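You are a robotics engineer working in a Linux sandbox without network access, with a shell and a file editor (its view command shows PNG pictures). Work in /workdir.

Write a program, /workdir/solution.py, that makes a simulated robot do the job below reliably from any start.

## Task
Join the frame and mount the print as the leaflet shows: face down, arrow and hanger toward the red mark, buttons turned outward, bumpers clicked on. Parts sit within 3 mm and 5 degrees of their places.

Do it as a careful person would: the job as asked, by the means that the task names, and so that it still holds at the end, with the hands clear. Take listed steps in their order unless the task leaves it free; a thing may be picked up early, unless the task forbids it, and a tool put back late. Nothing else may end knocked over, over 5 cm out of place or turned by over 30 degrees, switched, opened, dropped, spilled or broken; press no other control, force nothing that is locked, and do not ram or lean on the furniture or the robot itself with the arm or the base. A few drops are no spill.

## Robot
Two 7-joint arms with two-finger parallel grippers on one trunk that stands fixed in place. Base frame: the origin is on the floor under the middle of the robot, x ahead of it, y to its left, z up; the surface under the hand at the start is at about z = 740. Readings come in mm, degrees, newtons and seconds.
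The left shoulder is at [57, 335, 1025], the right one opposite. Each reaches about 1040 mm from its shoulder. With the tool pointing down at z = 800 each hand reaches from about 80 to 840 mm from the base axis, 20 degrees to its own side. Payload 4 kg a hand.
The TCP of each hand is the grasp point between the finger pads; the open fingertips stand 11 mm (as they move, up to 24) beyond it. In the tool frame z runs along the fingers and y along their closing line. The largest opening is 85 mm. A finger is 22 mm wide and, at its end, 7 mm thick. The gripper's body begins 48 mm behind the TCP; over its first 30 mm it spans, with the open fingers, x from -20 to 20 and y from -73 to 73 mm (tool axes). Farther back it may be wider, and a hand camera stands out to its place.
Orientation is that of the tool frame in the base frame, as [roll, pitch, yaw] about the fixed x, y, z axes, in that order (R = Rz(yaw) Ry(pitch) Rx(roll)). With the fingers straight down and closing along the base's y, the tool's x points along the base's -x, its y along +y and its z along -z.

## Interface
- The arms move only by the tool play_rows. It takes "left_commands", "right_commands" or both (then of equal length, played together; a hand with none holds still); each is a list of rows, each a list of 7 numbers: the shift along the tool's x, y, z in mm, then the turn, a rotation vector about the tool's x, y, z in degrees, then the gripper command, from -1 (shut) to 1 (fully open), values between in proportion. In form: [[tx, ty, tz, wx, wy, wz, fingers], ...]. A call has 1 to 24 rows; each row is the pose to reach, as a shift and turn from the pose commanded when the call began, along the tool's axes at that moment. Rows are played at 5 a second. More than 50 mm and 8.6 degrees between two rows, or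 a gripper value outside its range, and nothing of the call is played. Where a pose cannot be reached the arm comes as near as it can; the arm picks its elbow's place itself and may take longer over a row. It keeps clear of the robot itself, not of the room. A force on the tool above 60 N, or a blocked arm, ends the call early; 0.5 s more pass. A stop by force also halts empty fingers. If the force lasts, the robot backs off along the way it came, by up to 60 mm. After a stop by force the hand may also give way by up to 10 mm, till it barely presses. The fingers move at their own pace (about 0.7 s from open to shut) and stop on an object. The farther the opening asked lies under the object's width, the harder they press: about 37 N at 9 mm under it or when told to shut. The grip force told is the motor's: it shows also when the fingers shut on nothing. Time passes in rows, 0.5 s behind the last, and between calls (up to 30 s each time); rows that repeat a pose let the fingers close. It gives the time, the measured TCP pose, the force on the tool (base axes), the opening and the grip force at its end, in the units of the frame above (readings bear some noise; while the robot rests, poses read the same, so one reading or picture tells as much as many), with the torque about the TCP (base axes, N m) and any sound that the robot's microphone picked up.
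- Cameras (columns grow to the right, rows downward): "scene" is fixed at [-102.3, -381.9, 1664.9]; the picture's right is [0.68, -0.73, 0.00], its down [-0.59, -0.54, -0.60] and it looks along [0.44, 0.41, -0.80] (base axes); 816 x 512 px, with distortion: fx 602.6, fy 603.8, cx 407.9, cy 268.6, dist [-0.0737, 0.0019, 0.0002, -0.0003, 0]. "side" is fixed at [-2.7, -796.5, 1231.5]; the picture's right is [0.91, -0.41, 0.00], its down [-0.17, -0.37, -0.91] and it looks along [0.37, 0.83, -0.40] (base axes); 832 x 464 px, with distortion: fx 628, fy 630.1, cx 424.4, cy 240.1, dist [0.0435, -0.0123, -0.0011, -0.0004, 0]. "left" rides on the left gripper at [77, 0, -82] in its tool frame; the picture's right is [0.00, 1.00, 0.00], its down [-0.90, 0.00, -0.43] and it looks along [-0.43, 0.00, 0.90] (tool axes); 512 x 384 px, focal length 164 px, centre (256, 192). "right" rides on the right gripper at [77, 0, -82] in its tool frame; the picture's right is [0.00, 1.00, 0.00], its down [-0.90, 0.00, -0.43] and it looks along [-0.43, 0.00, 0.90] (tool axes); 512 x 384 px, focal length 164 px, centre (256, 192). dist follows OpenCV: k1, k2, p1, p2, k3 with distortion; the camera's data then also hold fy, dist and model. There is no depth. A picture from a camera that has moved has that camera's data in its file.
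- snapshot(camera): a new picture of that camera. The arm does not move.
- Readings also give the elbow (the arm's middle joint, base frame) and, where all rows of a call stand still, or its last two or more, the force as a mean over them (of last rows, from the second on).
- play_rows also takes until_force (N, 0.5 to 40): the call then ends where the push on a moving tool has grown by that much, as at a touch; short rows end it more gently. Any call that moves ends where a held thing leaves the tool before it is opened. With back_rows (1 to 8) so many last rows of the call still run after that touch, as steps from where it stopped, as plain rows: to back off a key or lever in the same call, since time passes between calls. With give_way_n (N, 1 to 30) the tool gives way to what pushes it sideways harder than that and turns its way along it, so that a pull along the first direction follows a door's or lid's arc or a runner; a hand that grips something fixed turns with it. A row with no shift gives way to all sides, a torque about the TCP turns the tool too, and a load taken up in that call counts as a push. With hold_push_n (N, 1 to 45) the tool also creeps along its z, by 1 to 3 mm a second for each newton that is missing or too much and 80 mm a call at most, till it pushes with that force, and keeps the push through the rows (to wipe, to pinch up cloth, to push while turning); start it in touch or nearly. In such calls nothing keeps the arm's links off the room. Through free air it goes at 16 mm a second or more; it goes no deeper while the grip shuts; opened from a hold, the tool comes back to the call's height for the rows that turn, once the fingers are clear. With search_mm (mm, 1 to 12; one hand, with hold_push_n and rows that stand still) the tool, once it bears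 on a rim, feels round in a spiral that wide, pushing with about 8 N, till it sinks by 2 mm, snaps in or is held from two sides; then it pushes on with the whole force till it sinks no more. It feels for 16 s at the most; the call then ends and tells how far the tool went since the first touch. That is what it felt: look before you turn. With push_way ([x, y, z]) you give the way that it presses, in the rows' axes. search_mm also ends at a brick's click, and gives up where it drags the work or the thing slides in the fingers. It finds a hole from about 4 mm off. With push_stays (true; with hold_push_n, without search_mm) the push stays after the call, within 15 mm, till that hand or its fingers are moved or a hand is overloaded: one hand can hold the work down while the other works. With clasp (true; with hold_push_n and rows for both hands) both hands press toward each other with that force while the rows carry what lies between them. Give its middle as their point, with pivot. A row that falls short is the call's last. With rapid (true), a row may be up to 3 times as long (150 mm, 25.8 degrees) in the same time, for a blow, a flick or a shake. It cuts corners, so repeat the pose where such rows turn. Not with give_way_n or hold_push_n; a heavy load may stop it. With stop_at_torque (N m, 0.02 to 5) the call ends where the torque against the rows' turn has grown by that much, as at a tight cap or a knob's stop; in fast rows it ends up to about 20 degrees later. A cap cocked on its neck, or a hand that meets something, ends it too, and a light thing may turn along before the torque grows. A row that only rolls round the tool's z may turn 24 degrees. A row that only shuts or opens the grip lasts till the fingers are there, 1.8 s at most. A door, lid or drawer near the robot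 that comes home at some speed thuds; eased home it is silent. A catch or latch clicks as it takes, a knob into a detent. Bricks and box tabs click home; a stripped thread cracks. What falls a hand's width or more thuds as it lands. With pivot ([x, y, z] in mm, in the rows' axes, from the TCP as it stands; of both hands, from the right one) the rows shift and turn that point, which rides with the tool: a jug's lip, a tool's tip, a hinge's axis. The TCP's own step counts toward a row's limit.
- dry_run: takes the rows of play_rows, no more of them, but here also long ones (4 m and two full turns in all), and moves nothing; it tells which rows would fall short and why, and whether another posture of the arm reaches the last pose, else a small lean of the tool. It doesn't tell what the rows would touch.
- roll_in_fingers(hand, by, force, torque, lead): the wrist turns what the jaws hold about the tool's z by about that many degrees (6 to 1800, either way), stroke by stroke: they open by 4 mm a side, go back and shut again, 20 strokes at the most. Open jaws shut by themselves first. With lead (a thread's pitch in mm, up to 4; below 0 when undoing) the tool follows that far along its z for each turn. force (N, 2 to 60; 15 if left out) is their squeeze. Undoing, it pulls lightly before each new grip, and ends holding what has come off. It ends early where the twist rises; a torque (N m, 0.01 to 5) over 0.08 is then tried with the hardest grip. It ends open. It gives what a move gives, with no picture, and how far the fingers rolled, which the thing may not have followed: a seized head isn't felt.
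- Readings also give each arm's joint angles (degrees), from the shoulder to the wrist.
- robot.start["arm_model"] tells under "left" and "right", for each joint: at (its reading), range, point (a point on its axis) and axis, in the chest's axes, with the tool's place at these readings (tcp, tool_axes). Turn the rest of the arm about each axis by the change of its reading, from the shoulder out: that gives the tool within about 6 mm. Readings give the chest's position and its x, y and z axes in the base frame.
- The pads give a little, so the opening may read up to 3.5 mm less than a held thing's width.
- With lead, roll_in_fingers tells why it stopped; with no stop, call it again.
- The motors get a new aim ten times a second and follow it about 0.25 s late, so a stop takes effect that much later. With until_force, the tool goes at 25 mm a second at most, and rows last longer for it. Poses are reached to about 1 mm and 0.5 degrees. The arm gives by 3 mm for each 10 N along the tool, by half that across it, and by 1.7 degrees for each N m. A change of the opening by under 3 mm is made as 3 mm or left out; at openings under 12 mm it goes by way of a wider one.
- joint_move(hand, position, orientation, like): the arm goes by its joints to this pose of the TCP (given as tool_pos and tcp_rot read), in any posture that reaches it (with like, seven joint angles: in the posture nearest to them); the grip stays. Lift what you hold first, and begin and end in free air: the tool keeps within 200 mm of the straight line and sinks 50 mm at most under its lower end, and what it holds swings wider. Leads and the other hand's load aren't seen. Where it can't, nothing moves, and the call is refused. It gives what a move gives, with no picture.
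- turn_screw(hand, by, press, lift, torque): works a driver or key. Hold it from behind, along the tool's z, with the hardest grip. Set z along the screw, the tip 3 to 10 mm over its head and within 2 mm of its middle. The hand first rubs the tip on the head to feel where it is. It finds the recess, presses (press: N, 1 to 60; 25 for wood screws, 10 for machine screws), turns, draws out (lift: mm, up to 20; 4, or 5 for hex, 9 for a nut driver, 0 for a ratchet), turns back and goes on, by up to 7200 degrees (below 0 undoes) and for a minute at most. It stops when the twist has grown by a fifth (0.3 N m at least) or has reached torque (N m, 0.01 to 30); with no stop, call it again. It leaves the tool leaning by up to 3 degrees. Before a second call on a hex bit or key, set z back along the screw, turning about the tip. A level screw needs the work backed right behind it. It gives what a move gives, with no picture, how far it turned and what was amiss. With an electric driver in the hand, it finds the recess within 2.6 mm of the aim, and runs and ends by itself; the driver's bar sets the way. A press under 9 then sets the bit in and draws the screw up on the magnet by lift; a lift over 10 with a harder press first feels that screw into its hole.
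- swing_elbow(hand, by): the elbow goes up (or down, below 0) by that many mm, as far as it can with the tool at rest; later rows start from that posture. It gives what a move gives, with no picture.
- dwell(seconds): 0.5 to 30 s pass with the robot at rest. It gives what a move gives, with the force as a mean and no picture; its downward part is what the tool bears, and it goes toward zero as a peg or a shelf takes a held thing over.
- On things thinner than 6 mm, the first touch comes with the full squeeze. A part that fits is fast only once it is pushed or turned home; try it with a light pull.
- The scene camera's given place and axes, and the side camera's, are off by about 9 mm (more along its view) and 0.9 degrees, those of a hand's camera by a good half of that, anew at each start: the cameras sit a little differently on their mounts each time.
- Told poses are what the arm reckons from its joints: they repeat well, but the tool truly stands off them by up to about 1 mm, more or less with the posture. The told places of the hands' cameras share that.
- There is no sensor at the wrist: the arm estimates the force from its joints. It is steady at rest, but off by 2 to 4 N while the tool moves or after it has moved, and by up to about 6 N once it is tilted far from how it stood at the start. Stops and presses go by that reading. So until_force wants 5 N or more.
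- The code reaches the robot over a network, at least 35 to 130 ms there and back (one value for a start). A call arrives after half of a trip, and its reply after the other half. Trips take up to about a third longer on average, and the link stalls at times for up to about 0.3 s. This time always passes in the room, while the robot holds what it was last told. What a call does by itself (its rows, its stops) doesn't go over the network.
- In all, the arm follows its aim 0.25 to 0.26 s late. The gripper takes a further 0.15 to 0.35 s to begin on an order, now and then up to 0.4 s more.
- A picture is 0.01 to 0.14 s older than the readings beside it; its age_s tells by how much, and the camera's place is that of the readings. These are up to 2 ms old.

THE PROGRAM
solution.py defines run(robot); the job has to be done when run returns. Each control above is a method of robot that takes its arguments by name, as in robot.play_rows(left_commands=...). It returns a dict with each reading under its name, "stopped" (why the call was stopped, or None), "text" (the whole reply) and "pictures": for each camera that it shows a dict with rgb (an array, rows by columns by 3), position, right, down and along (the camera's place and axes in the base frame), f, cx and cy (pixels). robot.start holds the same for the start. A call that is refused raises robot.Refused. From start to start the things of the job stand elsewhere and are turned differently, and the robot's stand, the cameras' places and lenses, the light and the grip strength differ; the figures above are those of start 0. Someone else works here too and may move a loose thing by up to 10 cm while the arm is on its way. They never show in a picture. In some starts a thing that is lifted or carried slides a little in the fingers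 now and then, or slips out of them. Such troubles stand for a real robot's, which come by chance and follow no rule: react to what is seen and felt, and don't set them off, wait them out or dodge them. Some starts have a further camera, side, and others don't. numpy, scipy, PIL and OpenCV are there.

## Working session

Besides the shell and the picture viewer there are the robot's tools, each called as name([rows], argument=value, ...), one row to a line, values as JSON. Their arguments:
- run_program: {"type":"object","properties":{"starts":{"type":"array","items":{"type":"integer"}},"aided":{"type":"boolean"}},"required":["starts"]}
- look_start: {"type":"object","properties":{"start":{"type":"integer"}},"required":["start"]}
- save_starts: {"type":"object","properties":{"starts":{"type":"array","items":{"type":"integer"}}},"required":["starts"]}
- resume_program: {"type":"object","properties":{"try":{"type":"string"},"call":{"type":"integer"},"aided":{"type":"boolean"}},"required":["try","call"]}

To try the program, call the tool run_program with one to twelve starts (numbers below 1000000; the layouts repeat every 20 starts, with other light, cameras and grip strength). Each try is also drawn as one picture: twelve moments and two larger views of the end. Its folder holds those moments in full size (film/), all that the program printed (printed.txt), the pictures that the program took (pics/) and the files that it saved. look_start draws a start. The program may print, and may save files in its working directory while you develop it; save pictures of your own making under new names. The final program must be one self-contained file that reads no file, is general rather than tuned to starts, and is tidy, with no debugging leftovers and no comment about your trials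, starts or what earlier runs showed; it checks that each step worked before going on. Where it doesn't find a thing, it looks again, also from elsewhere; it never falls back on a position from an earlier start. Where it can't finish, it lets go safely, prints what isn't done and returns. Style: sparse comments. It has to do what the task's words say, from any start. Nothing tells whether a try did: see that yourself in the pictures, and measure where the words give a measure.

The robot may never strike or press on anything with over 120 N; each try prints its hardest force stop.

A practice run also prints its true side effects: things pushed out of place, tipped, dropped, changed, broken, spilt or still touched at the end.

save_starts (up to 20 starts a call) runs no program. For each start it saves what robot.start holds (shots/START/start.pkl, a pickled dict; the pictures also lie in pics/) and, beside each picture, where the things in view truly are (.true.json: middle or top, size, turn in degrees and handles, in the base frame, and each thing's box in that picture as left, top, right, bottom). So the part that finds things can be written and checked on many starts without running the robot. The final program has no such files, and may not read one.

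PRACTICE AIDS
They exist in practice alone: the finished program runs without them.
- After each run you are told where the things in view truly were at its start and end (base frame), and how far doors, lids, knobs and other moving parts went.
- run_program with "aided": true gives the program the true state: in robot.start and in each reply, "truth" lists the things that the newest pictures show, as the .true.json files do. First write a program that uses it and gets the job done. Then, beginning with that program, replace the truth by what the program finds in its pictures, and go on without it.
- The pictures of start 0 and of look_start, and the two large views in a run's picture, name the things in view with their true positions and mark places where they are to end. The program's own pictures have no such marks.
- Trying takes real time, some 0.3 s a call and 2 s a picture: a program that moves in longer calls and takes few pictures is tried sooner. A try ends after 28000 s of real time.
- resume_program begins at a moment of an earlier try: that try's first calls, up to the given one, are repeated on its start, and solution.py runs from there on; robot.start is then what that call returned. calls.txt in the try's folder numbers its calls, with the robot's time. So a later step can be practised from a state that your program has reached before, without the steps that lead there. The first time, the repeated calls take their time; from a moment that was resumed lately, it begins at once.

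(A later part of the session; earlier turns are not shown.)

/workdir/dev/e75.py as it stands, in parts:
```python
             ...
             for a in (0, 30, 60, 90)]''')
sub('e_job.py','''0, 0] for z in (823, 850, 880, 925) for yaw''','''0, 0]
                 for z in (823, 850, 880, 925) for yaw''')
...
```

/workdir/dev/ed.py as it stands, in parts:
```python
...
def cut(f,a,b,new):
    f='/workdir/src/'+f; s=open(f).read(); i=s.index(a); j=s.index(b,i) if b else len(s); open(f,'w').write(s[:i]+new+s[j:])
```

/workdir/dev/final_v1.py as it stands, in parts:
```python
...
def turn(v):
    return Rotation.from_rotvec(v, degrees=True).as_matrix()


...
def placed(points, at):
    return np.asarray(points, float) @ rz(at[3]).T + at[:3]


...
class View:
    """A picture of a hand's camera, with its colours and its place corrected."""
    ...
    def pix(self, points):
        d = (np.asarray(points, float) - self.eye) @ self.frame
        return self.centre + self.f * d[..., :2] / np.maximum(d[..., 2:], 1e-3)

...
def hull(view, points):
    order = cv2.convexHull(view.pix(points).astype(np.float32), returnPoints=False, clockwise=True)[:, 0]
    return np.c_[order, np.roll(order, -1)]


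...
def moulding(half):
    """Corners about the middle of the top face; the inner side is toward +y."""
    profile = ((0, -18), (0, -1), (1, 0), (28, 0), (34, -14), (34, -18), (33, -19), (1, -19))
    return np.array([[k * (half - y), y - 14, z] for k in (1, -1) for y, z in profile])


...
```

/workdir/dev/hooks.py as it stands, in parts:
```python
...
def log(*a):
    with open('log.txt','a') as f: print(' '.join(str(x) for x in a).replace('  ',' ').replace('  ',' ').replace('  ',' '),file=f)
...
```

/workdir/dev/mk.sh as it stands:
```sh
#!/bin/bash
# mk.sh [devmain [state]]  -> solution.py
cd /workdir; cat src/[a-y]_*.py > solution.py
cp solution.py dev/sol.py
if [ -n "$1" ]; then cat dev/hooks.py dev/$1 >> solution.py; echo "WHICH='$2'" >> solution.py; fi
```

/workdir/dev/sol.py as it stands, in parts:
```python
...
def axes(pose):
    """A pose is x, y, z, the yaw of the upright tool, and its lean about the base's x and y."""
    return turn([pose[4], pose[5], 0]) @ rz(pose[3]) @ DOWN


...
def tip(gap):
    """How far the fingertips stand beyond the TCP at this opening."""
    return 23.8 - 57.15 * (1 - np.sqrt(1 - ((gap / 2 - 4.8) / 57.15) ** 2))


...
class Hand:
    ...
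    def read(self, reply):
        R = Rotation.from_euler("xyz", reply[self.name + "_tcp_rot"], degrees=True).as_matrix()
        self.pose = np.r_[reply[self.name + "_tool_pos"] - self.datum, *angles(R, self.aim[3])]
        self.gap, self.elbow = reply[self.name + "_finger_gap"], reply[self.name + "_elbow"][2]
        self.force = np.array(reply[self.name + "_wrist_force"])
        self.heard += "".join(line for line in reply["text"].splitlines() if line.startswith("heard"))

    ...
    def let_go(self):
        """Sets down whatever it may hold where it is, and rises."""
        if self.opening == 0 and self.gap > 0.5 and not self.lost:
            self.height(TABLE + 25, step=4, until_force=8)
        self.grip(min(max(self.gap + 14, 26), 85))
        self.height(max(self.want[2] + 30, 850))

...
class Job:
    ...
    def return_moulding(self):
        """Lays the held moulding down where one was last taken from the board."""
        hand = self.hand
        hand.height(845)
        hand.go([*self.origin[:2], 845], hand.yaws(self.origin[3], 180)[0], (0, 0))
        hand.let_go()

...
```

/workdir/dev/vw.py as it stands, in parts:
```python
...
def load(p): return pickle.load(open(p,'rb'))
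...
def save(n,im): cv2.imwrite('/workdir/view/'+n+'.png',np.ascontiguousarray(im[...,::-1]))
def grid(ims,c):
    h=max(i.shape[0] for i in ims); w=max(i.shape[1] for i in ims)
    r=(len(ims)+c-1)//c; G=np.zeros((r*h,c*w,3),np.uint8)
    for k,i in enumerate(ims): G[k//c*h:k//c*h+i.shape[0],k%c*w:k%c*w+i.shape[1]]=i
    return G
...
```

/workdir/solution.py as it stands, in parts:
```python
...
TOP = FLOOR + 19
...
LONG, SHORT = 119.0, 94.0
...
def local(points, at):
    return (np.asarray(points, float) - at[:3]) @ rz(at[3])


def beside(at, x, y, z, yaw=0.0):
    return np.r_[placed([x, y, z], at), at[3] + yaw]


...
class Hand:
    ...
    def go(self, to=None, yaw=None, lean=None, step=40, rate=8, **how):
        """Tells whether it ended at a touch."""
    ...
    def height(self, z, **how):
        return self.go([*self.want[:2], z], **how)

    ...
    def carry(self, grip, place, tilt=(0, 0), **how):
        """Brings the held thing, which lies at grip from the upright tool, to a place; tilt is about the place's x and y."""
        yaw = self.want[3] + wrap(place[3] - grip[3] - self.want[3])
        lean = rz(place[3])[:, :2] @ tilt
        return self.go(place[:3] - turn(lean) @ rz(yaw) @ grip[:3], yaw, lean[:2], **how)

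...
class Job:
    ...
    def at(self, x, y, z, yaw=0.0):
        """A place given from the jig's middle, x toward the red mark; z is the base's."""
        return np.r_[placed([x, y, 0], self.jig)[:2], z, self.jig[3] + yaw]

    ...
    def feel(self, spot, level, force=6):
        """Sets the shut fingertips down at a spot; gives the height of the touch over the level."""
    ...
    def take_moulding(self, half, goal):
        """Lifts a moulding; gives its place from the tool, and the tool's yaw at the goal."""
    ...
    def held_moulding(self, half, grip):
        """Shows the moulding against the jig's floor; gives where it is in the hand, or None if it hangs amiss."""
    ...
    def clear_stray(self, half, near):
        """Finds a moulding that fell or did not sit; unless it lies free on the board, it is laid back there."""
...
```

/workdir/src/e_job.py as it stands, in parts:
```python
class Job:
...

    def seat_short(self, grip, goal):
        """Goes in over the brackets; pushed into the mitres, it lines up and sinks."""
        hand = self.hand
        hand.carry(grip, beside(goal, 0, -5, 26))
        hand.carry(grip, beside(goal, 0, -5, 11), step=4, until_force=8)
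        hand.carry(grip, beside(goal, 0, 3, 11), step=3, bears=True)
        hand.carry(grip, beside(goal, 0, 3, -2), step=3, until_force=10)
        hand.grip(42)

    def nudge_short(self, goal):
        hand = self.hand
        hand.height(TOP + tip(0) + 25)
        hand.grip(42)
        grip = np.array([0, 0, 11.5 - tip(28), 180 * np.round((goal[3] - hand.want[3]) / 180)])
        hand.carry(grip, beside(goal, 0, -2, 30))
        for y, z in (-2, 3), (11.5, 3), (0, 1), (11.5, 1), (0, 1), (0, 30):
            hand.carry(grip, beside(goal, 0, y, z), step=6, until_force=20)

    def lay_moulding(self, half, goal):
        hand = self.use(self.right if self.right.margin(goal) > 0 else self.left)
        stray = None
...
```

View /workdir/view/z136.png

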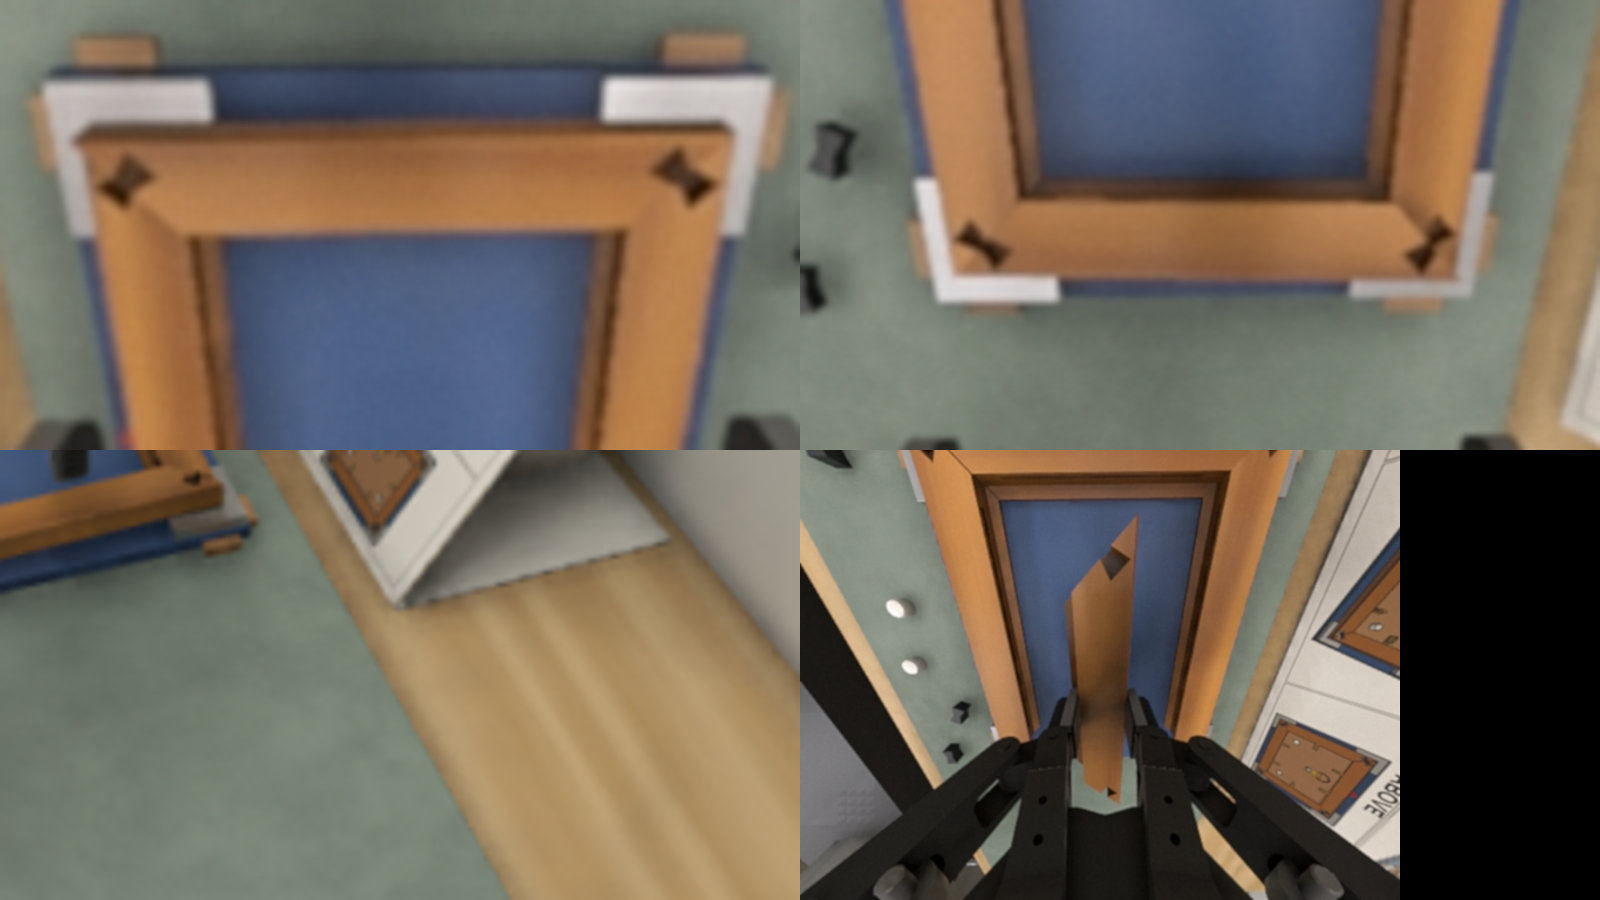

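```bash
cd /workdir && md5sum solution.py && sed -n 255,412p solution.py; cat dev/vw.py; cat dev/ed.py
```

```text
957930a629965a650fbecc3bdb9c2ef8  solution.py
class View:
    """A picture of a hand's camera, with its colours and its place corrected."""

    def __init__(self, picture, hand):
        self.rgb = balanced(picture["rgb"], hand.gain)
        self.f, self.centre = picture["f"], np.array([picture["cx"], picture["cy"]]) - 0.5
        self.told = picture["position"] - hand.datum, np.c_[picture["right"], picture["down"], picture["along"]]
        self.pose, self.gap = hand.pose.copy(), hand.gap
        self.pose[:3] = self.told[0] - axes(self.pose) @ [77, 0, -82]
        self.remount(hand.mount)
        self.mask_fingers(3 if hand.mount.any() else 8)

    def remount(self, mount):
        self.eye = self.told[0] + self.told[1] @ mount[:3]
        self.frame = self.told[1] @ turn(mount[3:])

    def mask_fingers(self, m):
        t, g = tip(self.gap), self.gap / 2
        parts = [box((-20, 14 + m), (-40, 40), (-52 + m, -70))]
        for k in 1, -1:
            xs = -11 - m, 11 + m
            parts.append(np.r_[box(xs, (k * (g - m), k * (g + 8 + m)), [t + m]), box(xs, (k * (g - m), k * (g + 16 + m)), [t - 40])])
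            parts.append(np.r_[box((-17 - m, 17 + m), (k * (g - m), k * (g + 28)), [t - 36]), box((-22, 22), (k * (8 - m), k * 80), [-62])])
        self.free = np.float32(~self.cover([self.pose[:3] + part @ axes(self.pose).T for part in parts]))
        self.free[345:] = 0

    @cached_property
    def soft(self):
        return cv2.GaussianBlur(self.rgb, (0, 0), 0.7)

    def cover(self, bodies):
        """The pixels that these convex bodies fill."""
        mask = np.zeros(self.rgb.shape[:2], np.uint8)
        for body in bodies:
            corners = np.round(16 * np.clip(self.pix(body), -2e4, 2e4)).astype(np.int32)
            cv2.fillConvexPoly(mask, cv2.convexHull(corners), 1, shift=4)
        return mask > 0

    def pix(self, points):
        d = (np.asarray(points, float) - self.eye) @ self.frame
        return self.centre + self.f * d[..., :2] / np.maximum(d[..., 2:], 1e-3)

    def ground(self, uv, z):
        ray = (uv - self.centre) / self.f @ self.frame[:, :2].T + self.frame[:, 2]
        return self.eye + ray * (z - self.eye[2]) / np.minimum(ray[..., 2:], -1e-3)

    def plan(self, image, at, half, res):
        """The picture laid on the level plane through at; the first index runs along its x."""
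        xs, ys = (np.arange(-h, h + res / 2, res) for h in half)
        grid = np.stack([*np.meshgrid(xs, ys, indexing="ij"), np.zeros((len(xs), len(ys)))], -1)
        uv = self.pix(placed(grid, at))
        return sample(image, uv), sample(self.free, uv) > 0.99, grid

    def edges(self, lines, image, reach, least):
        """Finds where the image falls off to the right of each line. Gives line, column, row, and the probes' count."""
        found, probes = [np.zeros((0, 3))], 0
        ks = np.arange(-reach - 2, reach + 2.01, 0.5)
        for i, (a, b) in enumerate(self.pix(lines)):
            length = np.linalg.norm(b - a)
            if not 3 < length < 3000:
                continue
            e = (b - a) / length
            n = np.array([-e[1], e[0]])
            mid = a + np.linspace(1.5, length - 1.5, int((length - 3) / 2) + 1)[:, None] * e
            uv = mid[:, None] + ks[:, None] * n
            seen = sample(self.free, uv).min(1) > 0.99
            fall = -2 * ndimage.gaussian_filter1d(sum(sample(image, uv + w * e) for w in (-0.7, 0, 0.7)) / 3, 1.2, order=1)
            j = 4 + fall[:, 4:-4].argmax(1)
            before, peak, after = (fall[np.arange(len(j)), j + d] for d in (-1, 0, 1))
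            d = ks[j] + 0.25 * (before - after) / np.minimum(before - 2 * peak + after, -1e-6)
            good = seen & (peak > least) & (peak >= before) & (peak >= after)
            found.append(np.c_[np.full(len(j), i), mid + d[:, None] * n][good])
            probes += seen.sum()
        return np.concatenate(found), probes

    def misfit(self, lines, found):
        uv = self.pix(lines)[found[:, 0].astype(int)]
        e, q = uv[:, 1] - uv[:, 0], found[:, 1:] - uv[:, 0]
        return (e[:, 0] * q[:, 1] - e[:, 1] * q[:, 0]) / np.linalg.norm(e, axis=1)


def balanced(raw, gain):
    """Overexposed channels are made up from the others, so that white stays white and wood stays warm."""
    rgb, full = raw * gain, raw > 250
    rgb = np.where(full, rgb.max(2, keepdims=True), rgb)
    red, green, blue = rgb.transpose(2, 0, 1)
    red[:] = np.maximum(red, full[..., 0] * green * np.sqrt(green / (blue + 1)))
    rgb[full.all(2)] = 255
    return np.float32(np.minimum(rgb, 255))


def sample(image, uv):
    uv = np.clip(uv, -9, 9999).astype(np.float32)
    return cv2.remap(image, uv[..., 0], uv[..., 1], cv2.INTER_LINEAR)


def pale(view):
    return view.rgb.min(2)


def blue(view):
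    return view.rgb[..., 2] - (view.rgb[..., 0] + view.rgb[..., 1]) / 2


def ruddy(view):
    return view.rgb @ np.float32([1, -1.55, 0.55])


def dark(view):
    return -view.rgb.max(2)


def tints(view, blur=0.8):
    """Log brightness, and the logs of red over green and of green over blue."""
    r, g, b = np.log(cv2.GaussianBlur(view.rgb, (0, 0), blur) + 6).transpose(2, 0, 1)
    return np.dstack([g, r - g, g - b])


def loop(n, first=0):
    return first + np.c_[np.arange(n), np.roll(np.arange(n), -1)]


def hull(view, points):
    order = cv2.convexHull(view.pix(points).astype(np.float32), returnPoints=False, clockwise=True)[:, 0]
    return np.c_[order, np.roll(order, -1)]


def fit(views, shape, guess, spread, feature, reaches, pairs=hull, least=3.0):
    """Fits shape(x) to the edges in the views. Gives x and the share of the outline that was found."""
    guess, spread = np.array(guess, float), np.array(spread, float)
    x, loose = guess.copy(), spread > 0
    images = [feature(v) for v in views]
    for reach in reaches:
        points = shape(x)
        links = [pairs(v, points) if callable(pairs) else pairs for v in views]
        found, probes = zip(*[v.edges(points[k], im, reach, least) for v, k, im in zip(views, links, images)])
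        soft = max(0.35, reach / 5)

        def errors(y):
            x[loose] = y
            points = shape(x)
            return np.concatenate([v.misfit(points[k], f) for v, k, f in zip(views, links, found)])

        def cost(y):
            e = errors(y)
            return np.r_[np.sign(e) * soft * np.sqrt(np.log1p((e / soft) ** 2)), 0.6 * (y - guess[loose]) / spread[loose]]

        e = errors(least_squares(cost, x[loose], max_nfev=40, x_scale=spread[loose]).x)
    return x, np.sum(np.abs(e) < 0.9) / max(sum(probes), 12)


PLATE = box((-108, 108), (-133, 133), (BOARD - BRACKET, FLOOR - BRACKET))
GREEN = np.array([116, 124, 111])
CORNERS = ((1, 1), (-1, 1), (-1, -1), (1, -1))
ELBOW = np.array([[0, 0, 0], [-48, 0, 0], [-48, -12, 0], [-12, -12, 0], [-12, -48, 0], [0, -48, 0]]) + [106.3, 131.3, 0]
BRACKETS = np.concatenate([(ELBOW * [i, j, 1])[::i * j] for i, j in CORNERS])
BRACKET_LINKS = np.concatenate([loop(6, 6 * k) for k in range(4)])
BRACKET_BACKS = BRACKET_LINKS[np.isclose(np.abs(BRACKETS[BRACKET_LINKS]), ELBOW[0]).all(2).any(1)]
import numpy as np, cv2, pickle
def load(p): return pickle.load(open(p,'rb'))
def proj(pic,P):
    d=np.asarray(P,float)-np.array(pic['position']); z=d@np.array(pic['along'])
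    x=d@np.array(pic['right'])/z; y=d@np.array(pic['down'])/z
    if 'dist' in pic:
        k=pic['dist']; r2=x*x+y*y; f=1+k[0]*r2+k[1]*r2*r2
        x,y=x*f+2*k[2]*x*y+k[3]*(r2+2*x*x), y*f+k[2]*(r2+2*y*y)+2*k[3]*x*y
    return np.stack([pic['cx']+pic['f']*x,pic['cy']+pic.get('fy',pic['f'])*y],-1)
def rect(pic,o,ex,ey,w,h,s):
    j,i=np.meshgrid(np.arange(int(w*s))/s,np.arange(int(h*s))/s)
    P=np.array(o)+j[...,None]*np.array(ex)+i[...,None]*np.array(ey)
    uv=proj(pic,P).astype(np.float32)
    return cv2.remap(pic['rgb'],uv[...,0]-.5,uv[...,1]-.5,cv2.INTER_CUBIC)
def top(pic,cx,cy,z,w,h,s):
    "x up, y left"
    return rect(pic,[cx+h/2,cy+w/2,z],[0,-1,0],[-1,0,0],w,h,s)
def save(n,im): cv2.imwrite('/workdir/view/'+n+'.png',np.ascontiguousarray(im[...,::-1]))
def grid(ims,c):
    h=max(i.shape[0] for i in ims); w=max(i.shape[1] for i in ims)
    r=(len(ims)+c-1)//c; G=np.zeros((r*h,c*w,3),np.uint8)
    for k,i in enumerate(ims): G[k//c*h:k//c*h+i.shape[0],k%c*w:k%c*w+i.shape[1]]=i
    return G
def up(im,s): return cv2.resize(im,None,fx=s,fy=s,interpolation=cv2.INTER_CUBIC)
def sub(f,a,b):
    f='/workdir/src/'+f; s=open(f).read(); assert s.count(a)==1,(f,a,s.count(a)); open(f,'w').write(s.replace(a,b))
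def cut(f,a,b,new):
    f='/workdir/src/'+f; s=open(f).read(); i=s.index(a); j=s.index(b,i) if b else len(s); open(f,'w').write(s[:i]+new+s[j:])
```

```bash
cd /workdir && for r in runs/06[36]_start*; do echo -n "$(basename $r) $(grep -E '^right' $r/log.txt | sed -E 's/.*\] \[([^]]*)\] 0.*/\1/;s/.*\] \[([^]]*)\] 1.*/\1/') :: "; grep -B1 "'until_force': 10" $r/log.txt | grep "'bears': True" | head -3 | sed -E 's/.*err \[ ?([-0-9.]+) ([-0-9.]+).*F \[ ?([-0-9.]+) ([-0-9.]+).*/(\1 \2 F \3 \4)/' | tr '\n' ' '; echo; done; L=runs/071_start136/log.txt; grep -B1 "'until_force': 10" $L | grep "'bears': True" | sed -E 's/.*err \[ ?([-0-9.]+) ([-0-9.]+).*F \[ ?([-0-9.]+) ([-0-9.]+).*/(\1 \2 F \3 \4)/' | tr '\n' ' '; grep -B1 "^held" $L | grep VIEW | cut -c1-12 | tr '\n' ' '
```

```text
063_start100 -1.72 4.27 0.39 0.22 -0.45 -0.91 :: (-1.18 1.64 F -0.3 2.3) (0.03 -2.53 F -0.1 -4.6) 
063_start101 -1.83 0.7 -5.55 -0.07 -0.35 -0.26 :: (-0.17 2.92 F 1.2 5.4) (0.31 -1.69 F -2.3 -4.5) 
063_start102  4.46 3.48 2.85 -0.11 -0.25 0.46 :: (-0.66 1.39 F 0.9 2.6) (0.16 -2.48 F -0.5 -5.4) 
063_start103 -1.76 -1.88 5.05 -0.36 0.63 0.33 :: (-0.69 1.56 F 0.1 2.8) (0.08 -2.64 F -0.5 -9.) 
063_start104  0.07 -1.55 -4.38 0.43 -0.34 0.14 :: (-0.22 2.45 F -1.4 7.6) (0.53 -1.53 F 0.1 -1.7) 
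063_start105  1.54 -2.6 -3.08 0.53 -0.21 0.01 :: (-0.26 1.9 F 0.3 5.5) (0.39 -2.28 F 1.3 -5.1) 
063_start106  1.72 1.31 -2.56 0.02 0.24 0.11 :: (-0.51 1.66 F -0.9 2.9) (0.17 -3.06 F -1.9 -4.4) 
063_start107 0.28 5.65 8.24 0.55 0.35 0.26 :: (-0.16 1.66 F -1.1 4.6) (0.26 -2.39 F -0.7 -4.6) 
063_start108  2.71 1.37 10.99 -0.34 -0.08 -0.59 :: (0.08 1.61 F -1.4 5.1) (0.15 -2.41 F -1.8 -4.1) 
063_start109 -6.63 0.77 -5.33 0.24 0.35 0.37 :: (0.12 2.12 F -1.5 3.) (0.34 -2.49 F -1.7 -3.8) 
063_start110  1.07 1.45 1.85 -0.17 -0.27 -0.26 :: (-0.19 1.5 F -3.5 2.9) (0.06 -2.07 F -0.6 -4.5) 
063_start111 -0.95 -2.22 12.42 0.16 0.03 -0.08 :: (-0.05 1.4 F -0.2 4.3) (0.47 -2.74 F -0.9 -3.4) 
066_start112 -7.71 2.13 5.4 0.3 0.12 -0.12 :: (-0.59 1.21 F -0.7 1.2) (0.49 -2.36 F -1.3 -7.4) 
066_start113 -2.6 -1.52 0.05 0.22 -0.35 0.27 :: (-0.26 2.94 F -1.3 5.2) (0.6 -1.25 F 0. -2.1) 
066_start114 -0.63 -0.28 5.96 -0.03 0.31 0.15 :: (-0.74 1.58 F -3.2 2.3) (-0.14 -2.14 F -1.9 -4.4) 
066_start115 -3.81 -3.18 1.64 0.27 -0.31 0.05 :: (-0.32 1.31 F 1.2 0.3) (0.17 -2.35 F 1.2 -4.2) 
066_start116  0.01 0.67 5.49 0.32 0.18 -0.04 :: (-0.79 2.15 F 0.2 4.5) (-0.14 -1.78 F 0.3 -3.9) 
066_start117  1.07 1.66 -4.35 -0.25 -0.04 -0.  :: (-0.94 1.9 F -0.3 2.) (-0.32 -1.76 F 0.9 -3.9) 
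066_start118  1.97 1.49 -6.13 -0.24 0.11 -0.01 :: (-0.21 2.22 F 0.2 3.) (0.71 -2.16 F 1.3 -4.3) 
066_start119 -0.97 6.91 -5.81 0.22 -0.15 -0.22 :: (-0.99 1.96 F -0.9 4.1) (-0.02 -1.91 F 1.3 -4.9) 
066_start120 -1.84 -4.12 0.26 0.62 0.08 -0.31 :: (-0.75 1.94 F -1. 1.9) (0.05 -1.45 F -0.3 -3.1) 
066_start121 -3.8 2. 9.58 -0.7 0.05 -0.35 :: (-0.58 2.68 F -2.8 5.2) (0.28 -1.84 F -0.9 -3.1) 
066_start122  9.96 -4.45 3.42 0.4 0.06 0.17 :: (-1.03 1.07 F -2.9 3.4) (0.38 -1.96 F -1. -4.) 
066_start123  2.28 0.61 3.18 0.38 -0.15 0.09 :: (-0.44 2.27 F -0.3 6.1) (0.5 -1.46 F 1. -3.1) 
(-2.03 3.58 F -2.7 5.5) (-0.77 -3.36 F -2.6 -5.7) (-0.68 -2.23 F -1.8 -2.9) (-0.92 -1.93 F -2.1 -5.7) (-1.17 -2.17 F -1.7 -5.6) (-1.21 -1.69 F -3. -5.2) (-0.48 -2.66 F -2.2 -4.3) VIEW 20 righ VIEW 23 righ VIEW 26 righ VIEW 29 righ VIEW 34 righ VIEW 39 righ VIEW 44 righ VIEW 49 righ VIEW 54 righ 
```

```bash
cd /workdir && cat > dev/h1.py <<'E'
import sys,pickle,re; sys.path.insert(0,'/workdir/dev')
import numpy as np, cv2
import final_v1 as S, vw
np.set_printoptions(precision=2,suppress=True,linewidth=200)
def view(p):
    v=S.View.__new__(S.View); v.__dict__.update(pickle.load(open(p,'rb'))); v.rgb=np.float32(v.rgb); v.free=np.float32(v.free); return v
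def cases(run):
    last=None
    for l in open(f'/workdir/runs/{run}/log.txt'):
        if l.startswith('VIEW'): last=int(l.split()[1])
        if l.startswith('held') and l.count('[')==2:
            n=[np.array(x.split(),float) for x in re.findall(r'\[([^]]*)\]',l)]
            if len(n[0])==4 and len(n[1])==5: yield last,n[0],n[1]
if __name__=='__main__':
    ims=[]
    for k,g,s in list(cases('071_start136'))[2:6]:
        v=view(f'/workdir/runs/071_start136/v{k}.pkl')
        def shape(x): return S.placed(S.placed(S.moulding(S.SHORT)@S.turn([0,x[4],0]).T,x),v.pose)
        Z=5; x0,y0=205,40
        im=np.ascontiguousarray(vw.up(v.rgb.astype(np.uint8)[y0:y0+320,x0:x0+100],Z))
        for x,c in ((np.r_[g,0],(0,255,0)),(s,(255,0,255))):
            P=shape(x); uv=(v.pix(P)+.5-[x0,y0])*Z
            for a,b in S.hull(v,P): cv2.line(im,tuple(np.int32(uv[a])),tuple(np.int32(uv[b])),c,1,cv2.LINE_AA)
        ims.append(im[:1100]); print(k,g,s)
    vw.save('h1',vw.grid(ims,4))
E
python3 dev/h1.py
```

```text
26 [  0.78  -0.2  -11.8   -0.29] [  4.16  -0.44 -11.04  -0.45   0.82]
29 [   0.18   -0.17  -11.1  -179.61] [   2.29    0.14  -10.27 -179.9    -1.78]
34 [   0.21   -0.77  -12.   -179.92] [   4.1     0.    -10.76 -179.96   -1.05]
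39 [  -0.22   -0.02  -11.4  -179.72] [   4.04    0.02  -10.49 -179.61   -1.15]
```

View /workdir/view/h1.png

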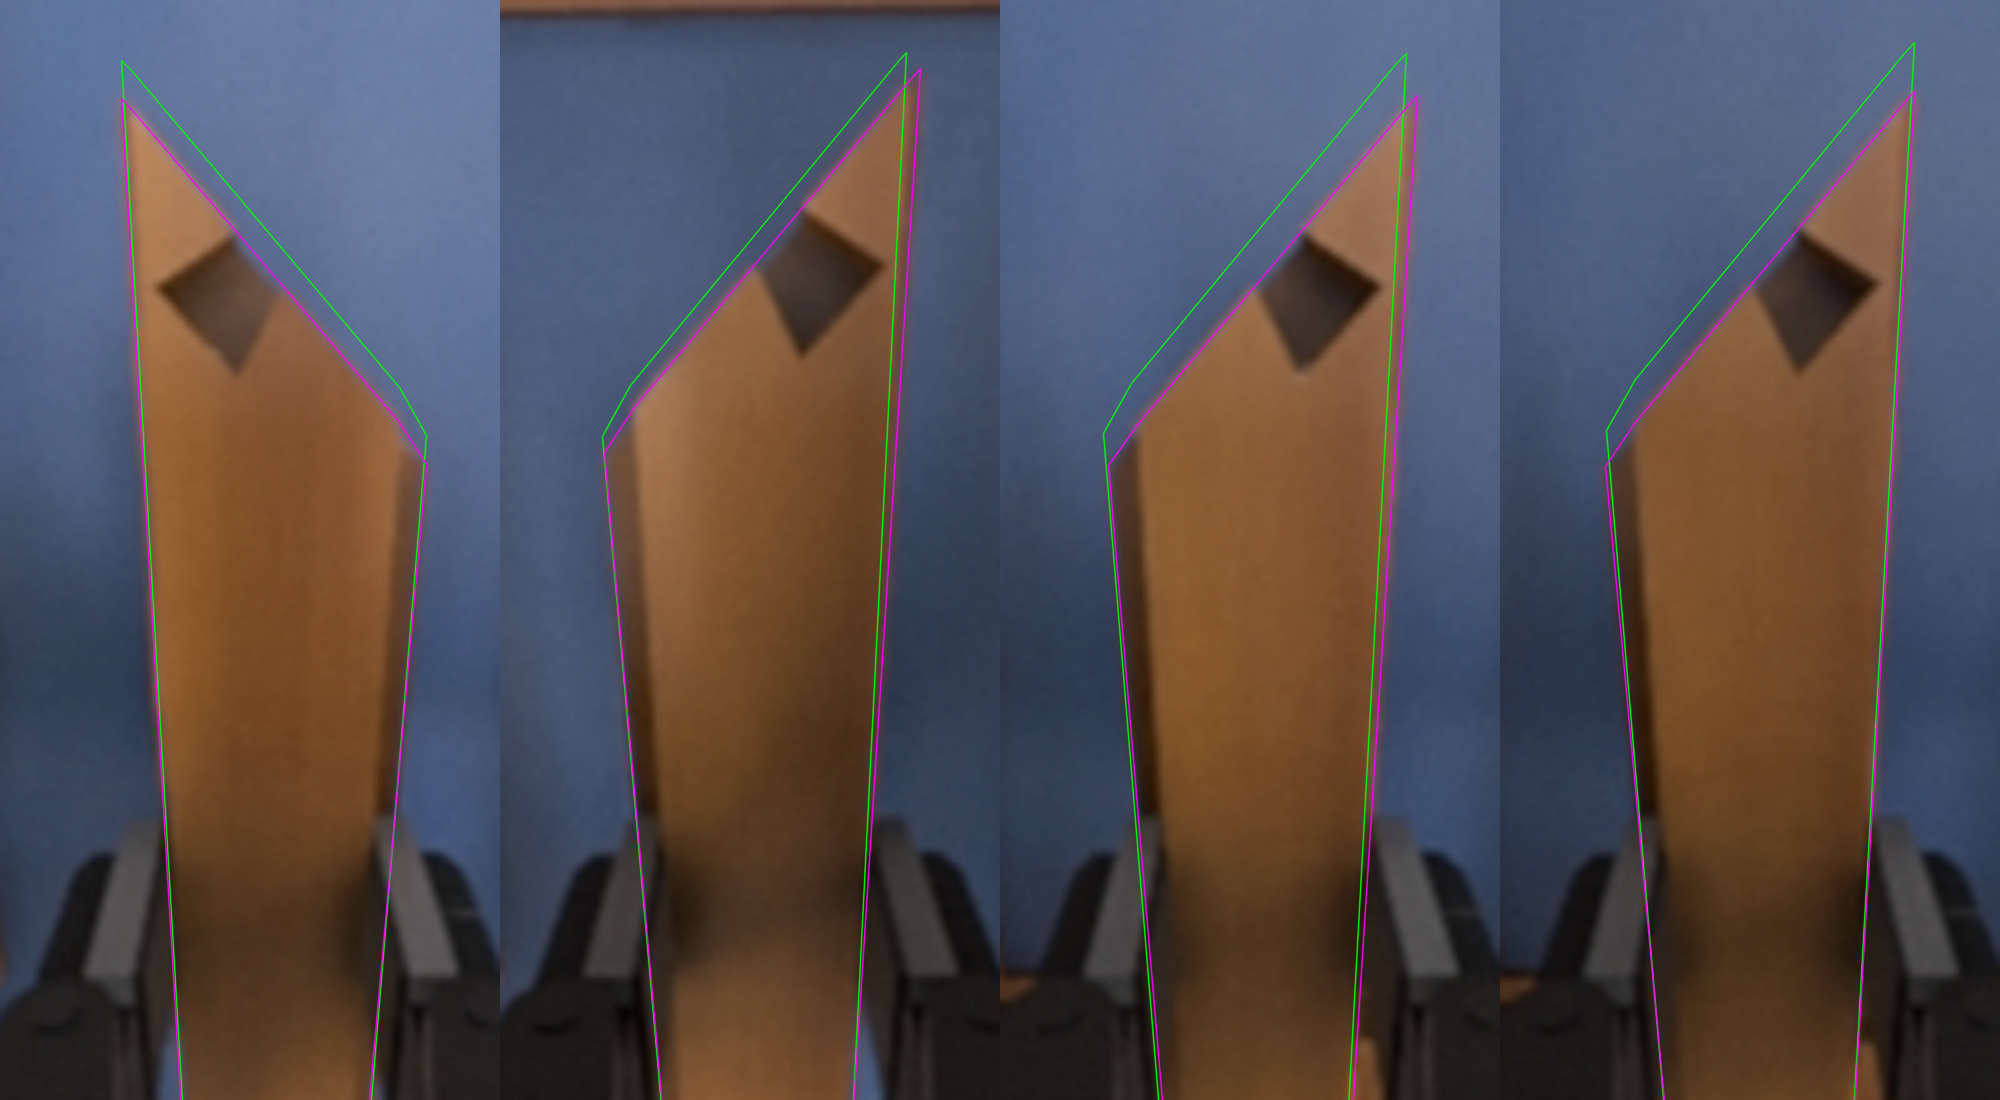

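```bash
cd /workdir && cat > dev/wig.py <<'E'

def seat_wiggle(self, grip, goal):
    hand = self.hand
    hand.carry(grip, beside(goal, 0, -5, 26))
    hand.carry(grip, beside(goal, 0, -5, 11), step=4, until_force=8)
    xs=[]
    for x in 0, 4, -4, 2, -2, 0:
        hand.carry(grip, beside(goal, x, 3, 11), step=3, bears=True)
        xs.append(local(placed(grip[:3], hand.pose), goal)[:2])
    x=xs[-1][0]
    print('   wig', ' '.join(f'{a:.1f}/{b:.1f}' for a,b in xs), end=' ')
    hand.carry(grip, beside(goal, x, 3, -2), step=3, until_force=10)
    hand.grip(42)

def run(robot):
    job=load(robot,'071_start136/state_m2'); hand=job.hand; goal=job.at(0,-105,TOP,0)
    for how,e in eval(WHICH):
        grip,yaw=job.take_moulding(SHORT,goal)
        seen=job.held_moulding(SHORT,grip)
        o=hand.robot.snapshot(camera='right')
        t=min((t for t in o['truth'] if 'short' in t['name']),key=lambda t:-t['centre'][2])
        print(how,e,'pick %.1f seen %.1f'%(grip[0],seen[0]),'true',local(np.array(t['centre'])-hand.datum,hand.pose),t.get('tilt'),end=' ')
        g=seen.copy(); g[0]=grip[0]+e
        hand.go(job.at(0,0,830),yaw)
        (job.seat_short if how=='o' else partial(seat_wiggle,job))(g,goal)
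        print('rise %.1f'%job.feel(goal,TOP,9))
        hand.height(835)
        job.clear_stray(SHORT,goal)
E
bash dev/mk.sh wig.py "[(\"o\",0),(\"o\",2),(\"o\",-2),(\"o\",-4),(\"w\",4),(\"w\",-4),(\"w\",0),(\"w\",2),(\"w\",-2),(\"w\",6),(\"w\",-6)]"; tail -1 solution.py
```

```text
WHICH='[("o",0),("o",2),("o",-2),("o",-4),("w",4),("w",-4),("w",0),("w",2),("w",-2),("w",6),("w",-6)]'
```

resume_program(try="071_start136", call=168, aided=true)

```text
start 136: the program crashed; ended at 585 s after 213 calls; force stops 0; side effects: none; picture: runs/072_start136/film.png
truly, at the start (base frame, mm): long moulding middle [565.0, -250.0, 761.0], turned -90.0 degrees; long moulding middle [408.0, -286.0, 761.0], turned 93.0 degrees; short moulding middle [485.0, -319.0, 761.0], turned 104.0 degrees; short moulding middle [287.0, -254.0, 761.0], turned 119.0 degrees; butterfly key middle [310.0, 163.0, 758.0], turned -91.0 degrees; butterfly key middle [310.0, 200.0, 758.0], turned 90.0 degrees; butterfly key middle [328.0, -25.0, 758.0], turned 65.0 degrees; butterfly key middle [302.0, -80.0, 758.0], turned -90.0 degrees; acrylic sheet middle [302.0, 345.0, 817.0], turned -90.0 degrees; large window mount middle [388.0, 345.0, 817.0], turned -90.0 degrees; river print middle [473.0, 345.0, 817.0], turned 90.0 degrees; buttoned back middle [557.0, 345.0, 817.0], turned -90.0 degrees; wall bumper middle [312.0, 73.0, 757.0], turned -109.0 degrees; wall bumper middle [302.0, 25.0, 757.0], turned -90.0 degrees; upper right frame button middle [554.0, 303.0, 871.0], turned to -0.0 degrees (shut 90.0, open 0.0); right frame button middle [555.0, 266.0, 815.0], turned to -0.0 degrees (shut 90.0, open 0.0)
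truly, at the end (base frame, mm): long moulding middle [389.0, 51.0, 771.0], turned -90.0 degrees; long moulding middle [544.0, 51.0, 771.0], turned 90.0 degrees; short moulding middle [467.0, 152.0, 771.0], turned -180.0 degrees; short moulding middle [297.0, -253.0, 761.0], turned -62.0 degrees; butterfly key middle [310.0, 163.0, 758.0], turned -91.0 degrees; butterfly key middle [310.0, 200.0, 758.0], turned 90.0 degrees; butterfly key middle [328.0, -25.0, 758.0], turned 65.0 degrees; butterfly key middle [302.0, -80.0, 758.0], turned -90.0 degrees; acrylic sheet middle [302.0, 345.0, 817.0], turned -90.0 degrees; large window mount middle [388.0, 345.0, 817.0], turned -90.0 degrees; river print middle [473.0, 345.0, 817.0], turned 90.0 degrees; buttoned back middle [557.0, 345.0, 817.0], turned -90.0 degrees; wall bumper middle [312.0, 73.0, 757.0], turned -109.0 degrees; wall bumper middle [302.0, 25.0, 757.0], turned -90.0 degrees; upper left frame button middle [552.0, 383.0, 871.0], turned to -0.0 degrees (shut 90.0, open 0.0); upper right frame button middle [552.0, 303.0, 871.0], turned to -0.0 degrees (shut 90.0, open 0.0)
truly, parts that move: upper right frame button turns from 90 (shut) to 0 (open) degrees: -0 at the start, -0 to -0 on the way, -0 at the end; right frame button turns from 90 (shut) to 0 (open) degrees: -0 at the start, -0 to -0 on the way, 0 at the end; upper left frame button turns from 90 (shut) to 0 (open) degrees: -0 at the start, -0 to -0 on the way, -0 at the end
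o 0 pick -0.1 seen 2.3 true [ -0.02  -2.6  -21.5 ] 1 rise 0.0
o 2 pick 0.3 seen 4.6 true [  1.4  -3.8 -21. ] 0 rise -0.2
o -2 pick -0.1 seen 4.2 true [  0.89  -3.1  -20.9 ] 0 rise 3.8
o -4 pick -0.2 seen 4.2 true [  1.18  -3.31 -21.3 ] 0 rise 4.8
Traceback (most recent call last):
  File "solution.py", line 1798, in run
    seen=job.held_moulding(SHORT,grip)
  File "solution.py", line 1055, in held_moulding
    hand.go(placed([30, 0, 0], np.r_[self.jig[:2], 830, yaw]), yaw, (0, 0))
    ~~~~~~~^^^^^^^^^^^^^^^^^^^^^^^^^^^^^^^^^^^^^^^^^^^^^^^^^^^^^^^^^^^^^^^^
  File "solution.py", line 190, in go
    if self.play([self.aim + way * k / n for k in range(1, n + 1)], **how):
       ~~~~~~~~~^^^^^^^^^^^^^^^^^^^^^^^^^^^^^^^^^^^^^^^^^^^^^^^^^^^^^^^^^^
  File "solution.py", line 1701, in play
    try: r=_play(s,poses,**how)
           ~~~~~^^^^^^^^^^^^^^^
  File "solution.py", line 172, in play
    raise Upset(f"the {self.name} hand was stopped: {why}")
<run_path>.Upset: the right hand was stopped: stopped in row 1 (right hand): the held thing left the tool; the commanded pose is now the measured one
```

```bash
cd /workdir && python3 - <<'E'
s=open('dev/wig.py').read()
s=s.replace('''        grip,yaw=job.take_moulding(SHORT,goal)
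        seen=job.held_moulding(SHORT,grip)
''','''        while True:
            try:
                grip,yaw=job.take_moulding(SHORT,goal)
                seen=job.held_moulding(SHORT,grip)
                if seen is not None: break
                job.return_moulding()
            except Upset:
                print('slipped'); p=hand.pose.copy(); hand.let_go(); job.clear_stray(SHORT,p)
''').replace('''        hand.go(job.at(0,0,830),yaw)
        (job.seat_short if how=='o' else partial(seat_wiggle,job))(g,goal)
        print('rise %.1f'%job.feel(goal,TOP,9))
        hand.height(835)
        job.clear_stray(SHORT,goal)
''','''        try:
            hand.go(job.at(0,0,830),yaw)
            (job.seat_short if how=='o' else partial(seat_wiggle,job))(g,goal)
            print('rise %.1f'%job.feel(goal,TOP,9))
            hand.height(835)
            job.clear_stray(SHORT,goal)
        except Upset:
            print('slipped'); p=hand.pose.copy(); hand.let_go(); job.clear_stray(SHORT,p)
''').replace("g[0]=grip[0]+e","g[0]=local(np.array(t['centre'])-hand.datum,hand.pose)[0]+e")
open('dev/wig.py','w').write(s)
E
bash dev/mk.sh wig.py "[(\"w\",e) for e in (3,-3,0,4,-4,2,-2,5,-5)]"
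```

```text
(no output)
```

resume_program(try="071_start136", call=168, aided=true)

```text
start 136: the program ran to its end; ended at 1003 s after 498 calls; force stops 0; side effects: none; picture: runs/073_start136/film.png
truly, at the start (base frame, mm): long moulding middle [565.0, -250.0, 761.0], turned -90.0 degrees; long moulding middle [408.0, -286.0, 761.0], turned 93.0 degrees; short moulding middle [485.0, -319.0, 761.0], turned 104.0 degrees; short moulding middle [287.0, -254.0, 761.0], turned 119.0 degrees; butterfly key middle [310.0, 163.0, 758.0], turned -91.0 degrees; butterfly key middle [310.0, 200.0, 758.0], turned 90.0 degrees; butterfly key middle [328.0, -25.0, 758.0], turned 65.0 degrees; butterfly key middle [302.0, -80.0, 758.0], turned -90.0 degrees; acrylic sheet middle [302.0, 345.0, 817.0], turned -90.0 degrees; large window mount middle [388.0, 345.0, 817.0], turned -90.0 degrees; river print middle [473.0, 345.0, 817.0], turned 90.0 degrees; buttoned back middle [557.0, 345.0, 817.0], turned -90.0 degrees; wall bumper middle [312.0, 73.0, 757.0], turned -109.0 degrees; wall bumper middle [302.0, 25.0, 757.0], turned -90.0 degrees; upper right frame button middle [554.0, 303.0, 871.0], turned to -0.0 degrees (shut 90.0, open 0.0); right frame button middle [555.0, 266.0, 815.0], turned to -0.0 degrees (shut 90.0, open 0.0)
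truly, at the end (base frame, mm): long moulding middle [389.0, 51.0, 771.0], turned -90.0 degrees; long moulding middle [544.0, 51.0, 771.0], turned 90.0 degrees; short moulding middle [467.0, 153.0, 771.0], turned -180.0 degrees; short moulding middle [299.0, -260.0, 761.0], turned -63.0 degrees; butterfly key middle [310.0, 163.0, 758.0], turned -91.0 degrees; butterfly key middle [310.0, 200.0, 758.0], turned 90.0 degrees; butterfly key middle [328.0, -25.0, 758.0], turned 65.0 degrees; butterfly key middle [302.0, -80.0, 758.0], turned -90.0 degrees; acrylic sheet middle [302.0, 345.0, 817.0], turned -90.0 degrees; large window mount middle [389.0, 345.0, 817.0], turned -90.0 degrees; river print middle [473.0, 346.0, 817.0], turned 90.0 degrees; buttoned back middle [557.0, 346.0, 817.0], turned -90.0 degrees; wall bumper middle [312.0, 73.0, 757.0], turned -109.0 degrees; wall bumper middle [302.0, 25.0, 757.0], turned -90.0 degrees; upper left frame button middle [552.0, 384.0, 871.0], turned to -0.0 degrees (shut 90.0, open 0.0); upper right frame button middle [552.0, 304.0, 871.0], turned to -0.0 degrees (shut 90.0, open 0.0)
truly, parts that move: upper right frame button turns from 90 (shut) to 0 (open) degrees: -0 at the start, -0 to -0 on the way, -0 at the end; right frame button turns from 90 (shut) to 0 (open) degrees: -0 at the start, -0 to -0 on the way, -0 at the end; upper left frame button turns from 90 (shut) to 0 (open) degrees: -0 at the start, -0 to -0 on the way, -0 at the end
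w 3 pick -0.4 seen 2.4 true [ -0.5  -2.2 -20.1] 0    wig -1.0/0.6 -0.8/0.4 -2.1/1.2 -1.8/1.3 -1.8/1.3 -1.8/1.3 rise 3.8
w -3 pick -0.5 seen 4.0 true [  1.09  -3.5  -21.4 ] 0    wig 1.3/0.1 3.6/1.7 1.2/1.4 1.9/1.9 1.5/1.6 1.6/1.7 rise -0.2
w 0 pick 0.1 seen 4.0 true [  0.29  -3.6  -21.2 ] 0    wig -0.1/2.1 0.7/2.3 0.0/2.2 0.1/2.5 -0.1/2.4 0.0/2.5 rise 0.0
w 4 pick -0.1 seen 4.5 true [  1.99  -3.6  -20.8 ] 0    wig -0.9/-0.8 -0.5/-0.7 -3.8/2.1 -3.3/1.7 -3.4/1.8 -3.3/1.8 rise 3.7
w -4 pick 0.2 seen 4.3 true [  1.29  -3.6  -21.2 ] 0    wig 1.4/0.4 3.8/2.6 1.3/1.2 2.9/2.3 2.1/1.8 2.3/2.1 rise -0.1
w 2 pick 0.0 seen 4.5 true [  1.78  -3.91 -21.3 ] 0    wig -0.3/0.0 0.3/0.3 -2.6/2.3 -1.6/2.3 -1.7/2.3 -1.7/2.2 rise 0.0
w -2 pick 0.2 seen 4.6 true [  1.59  -4.   -21.  ] 0    wig 1.6/2.0 2.6/2.6 0.2/1.6 2.0/2.6 1.4/2.6 1.4/2.6 rise -0.4
w 5 pick -0.3 seen 4.1 true [  0.78  -3.4  -22.3 ] 0    wig -0.3/-2.1 -0.2/-1.8 -3.6/1.0 -3.1/0.9 -3.2/0.9 -3.1/1.0 rise 3.9
w -5 pick 0.7 seen 4.9 true [  1.69  -3.9  -21.1 ] 0    wig 1.8/-0.2 4.4/2.2 1.4/0.3 2.5/1.1 2.1/0.9 2.2/0.9 rise 4.0
```

```bash
cd /workdir && cp dev/final_v1.py solution.py; cat runs/070_start136/pics/000_right.json | tr -d '\n ' | cut -c1-600; echo; python3 - <<'E'
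import json,glob,collections
c=collections.Counter()
for f in glob.glob('runs/0[67]*/pics/000_right.json')+glob.glob('runs/0[67]*/pics/000_left.json'):
    d=json.load(open(f)); c[tuple(sorted(d))]+=1
print(c)
for f in sorted(glob.glob('runs/070*/pics/000_right.json')):
    d=json.load(open(f)); print(f[5:17],{k:v for k,v in d.items() if k in('f','fy','cx','cy','dist','width','height')})
E
```

```text
{"position":[421.0,-211.7,1117.0],"right":[-0.0011,1.0,0.0001],"down":[0.9021,0.0009,0.4315],"along":[0.4315,0.0006,-0.9021],"f":163.6,"cx":256.0,"cy":192.0,"age_s":0.026}

Counter({('age_s', 'along', 'cx', 'cy', 'down', 'f', 'position', 'right'): 50})
070_start136 {'f': 163.6, 'cx': 256.0, 'cy': 192.0}
070_start137 {'f': 163.6, 'cx': 256.0, 'cy': 192.0}
070_start138 {'f': 163.6, 'cx': 256.0, 'cy': 192.0}
070_start139 {'f': 163.6, 'cx': 256.0, 'cy': 192.0}
070_start140 {'f': 163.6, 'cx': 256.0, 'cy': 192.0}
070_start141 {'f': 163.6, 'cx': 256.0, 'cy': 192.0}
070_start142 {'f': 163.6, 'cx': 256.0, 'cy': 192.0}
070_start143 {'f': 163.6, 'cx': 256.0, 'cy': 192.0}
070_start144 {'f': 163.6, 'cx': 256.0, 'cy': 192.0}
070_start145 {'f': 163.6, 'cx': 256.0, 'cy': 192.0}
070_start146 {'f': 163.6, 'cx': 256.0, 'cy': 192.0}
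070_start147 {'f': 163.6, 'cx': 256.0, 'cy': 192.0}
```

```bash
cd /workdir && cat > dev/e76.py <<'E'
from ed import *
cut('e_job.py','''    def seat_short(self, grip, goal):''','''    def nudge_short(self, goal):''','''    def seat_short(self, grip, goal):
        """Goes in over the brackets and touches either mitre to find their middle; pushed in there, it lines up and sinks."""
        hand = self.hand
        hand.carry(grip, beside(goal, 0, -9, 26))
        hand.carry(grip, beside(goal, 0, -9, 11), step=4, until_force=8)
        middle = 0
        for side in 1, -1:
            hand.carry(grip, beside(goal, 4 * side, -9, 11), bears=True)
            hand.carry(grip, beside(goal, 4 * side, 1, 11), step=2, until_force=6)
            x, y, _ = local(placed(grip[:3], hand.pose), goal)
            log('mitre', x, y)
            middle += (x + side * y) / 2
            hand.carry(grip, beside(goal, x, -9, 11), bears=True)
        log('middle', middle)
        for y in -5, 3:
            hand.carry(grip, beside(goal, middle, y, 11), step=3, bears=True)
        hand.carry(grip, beside(goal, middle, 3, -2), step=3, until_force=10)
        hand.grip(42)

''')
E
cp -r src dev/src_v1 && cd dev && python3 e76.py && cd .. && bash dev/mk.sh wig.py "[(\"o\",e) for e in (3,-3,0,4,-4,2,-2,5,-5,6.5)]"
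cat > dev/h2.py <<'E'
from h1 import *
ims=[]
for run in '071_start136','066_start112','066_start119','066_start122':
    k,g,s=list(cases(run))[2]
    v=view(f'/workdir/runs/{run}/v{k}.pkl'); Z=4; x0,y0=196,170
    im=np.ascontiguousarray(vw.up(np.uint8(255*(v.rgb/255)**.5)[y0:y0+110,x0:x0+120],Z))
    t,h=S.tip(v.gap),v.gap/2
    for sd in 1,-1:
        P=v.pose[:3]+np.array([[11,sd*h,t],[11,sd*(h+7),t],[11,sd*(h+7),t-37],[11,sd*h,t-37]])@S.axes(v.pose).T
        cv2.polylines(im,[np.int32((v.pix(P)+.5-[x0,y0])*Z)],True,(0,255,0),1,cv2.LINE_AA)
    ims.append(im)
vw.save('h2',vw.grid(ims,4))
E
cd dev && python3 h2.py
```

```text
Traceback (most recent call last):
  File "/workdir/dev/h2.py", line 4, in <module>
    k,g,s=list(cases(run))[2]
          ~~~~^^^^^^^^^^^^
  File "/workdir/dev/h1.py", line 12, in cases
    n=[np.array(x.split(),float) for x in re.findall(r'\[([^]]*)\]',l)]
       ~~~~~~~~^^^^^^^^^^^^^^^^^
ValueError: could not convert string to float: '506.2,'
```

View /workdir/view/h2.png

```text
The path /workdir/view/h2.png does not exist. Please provide a valid path.
```

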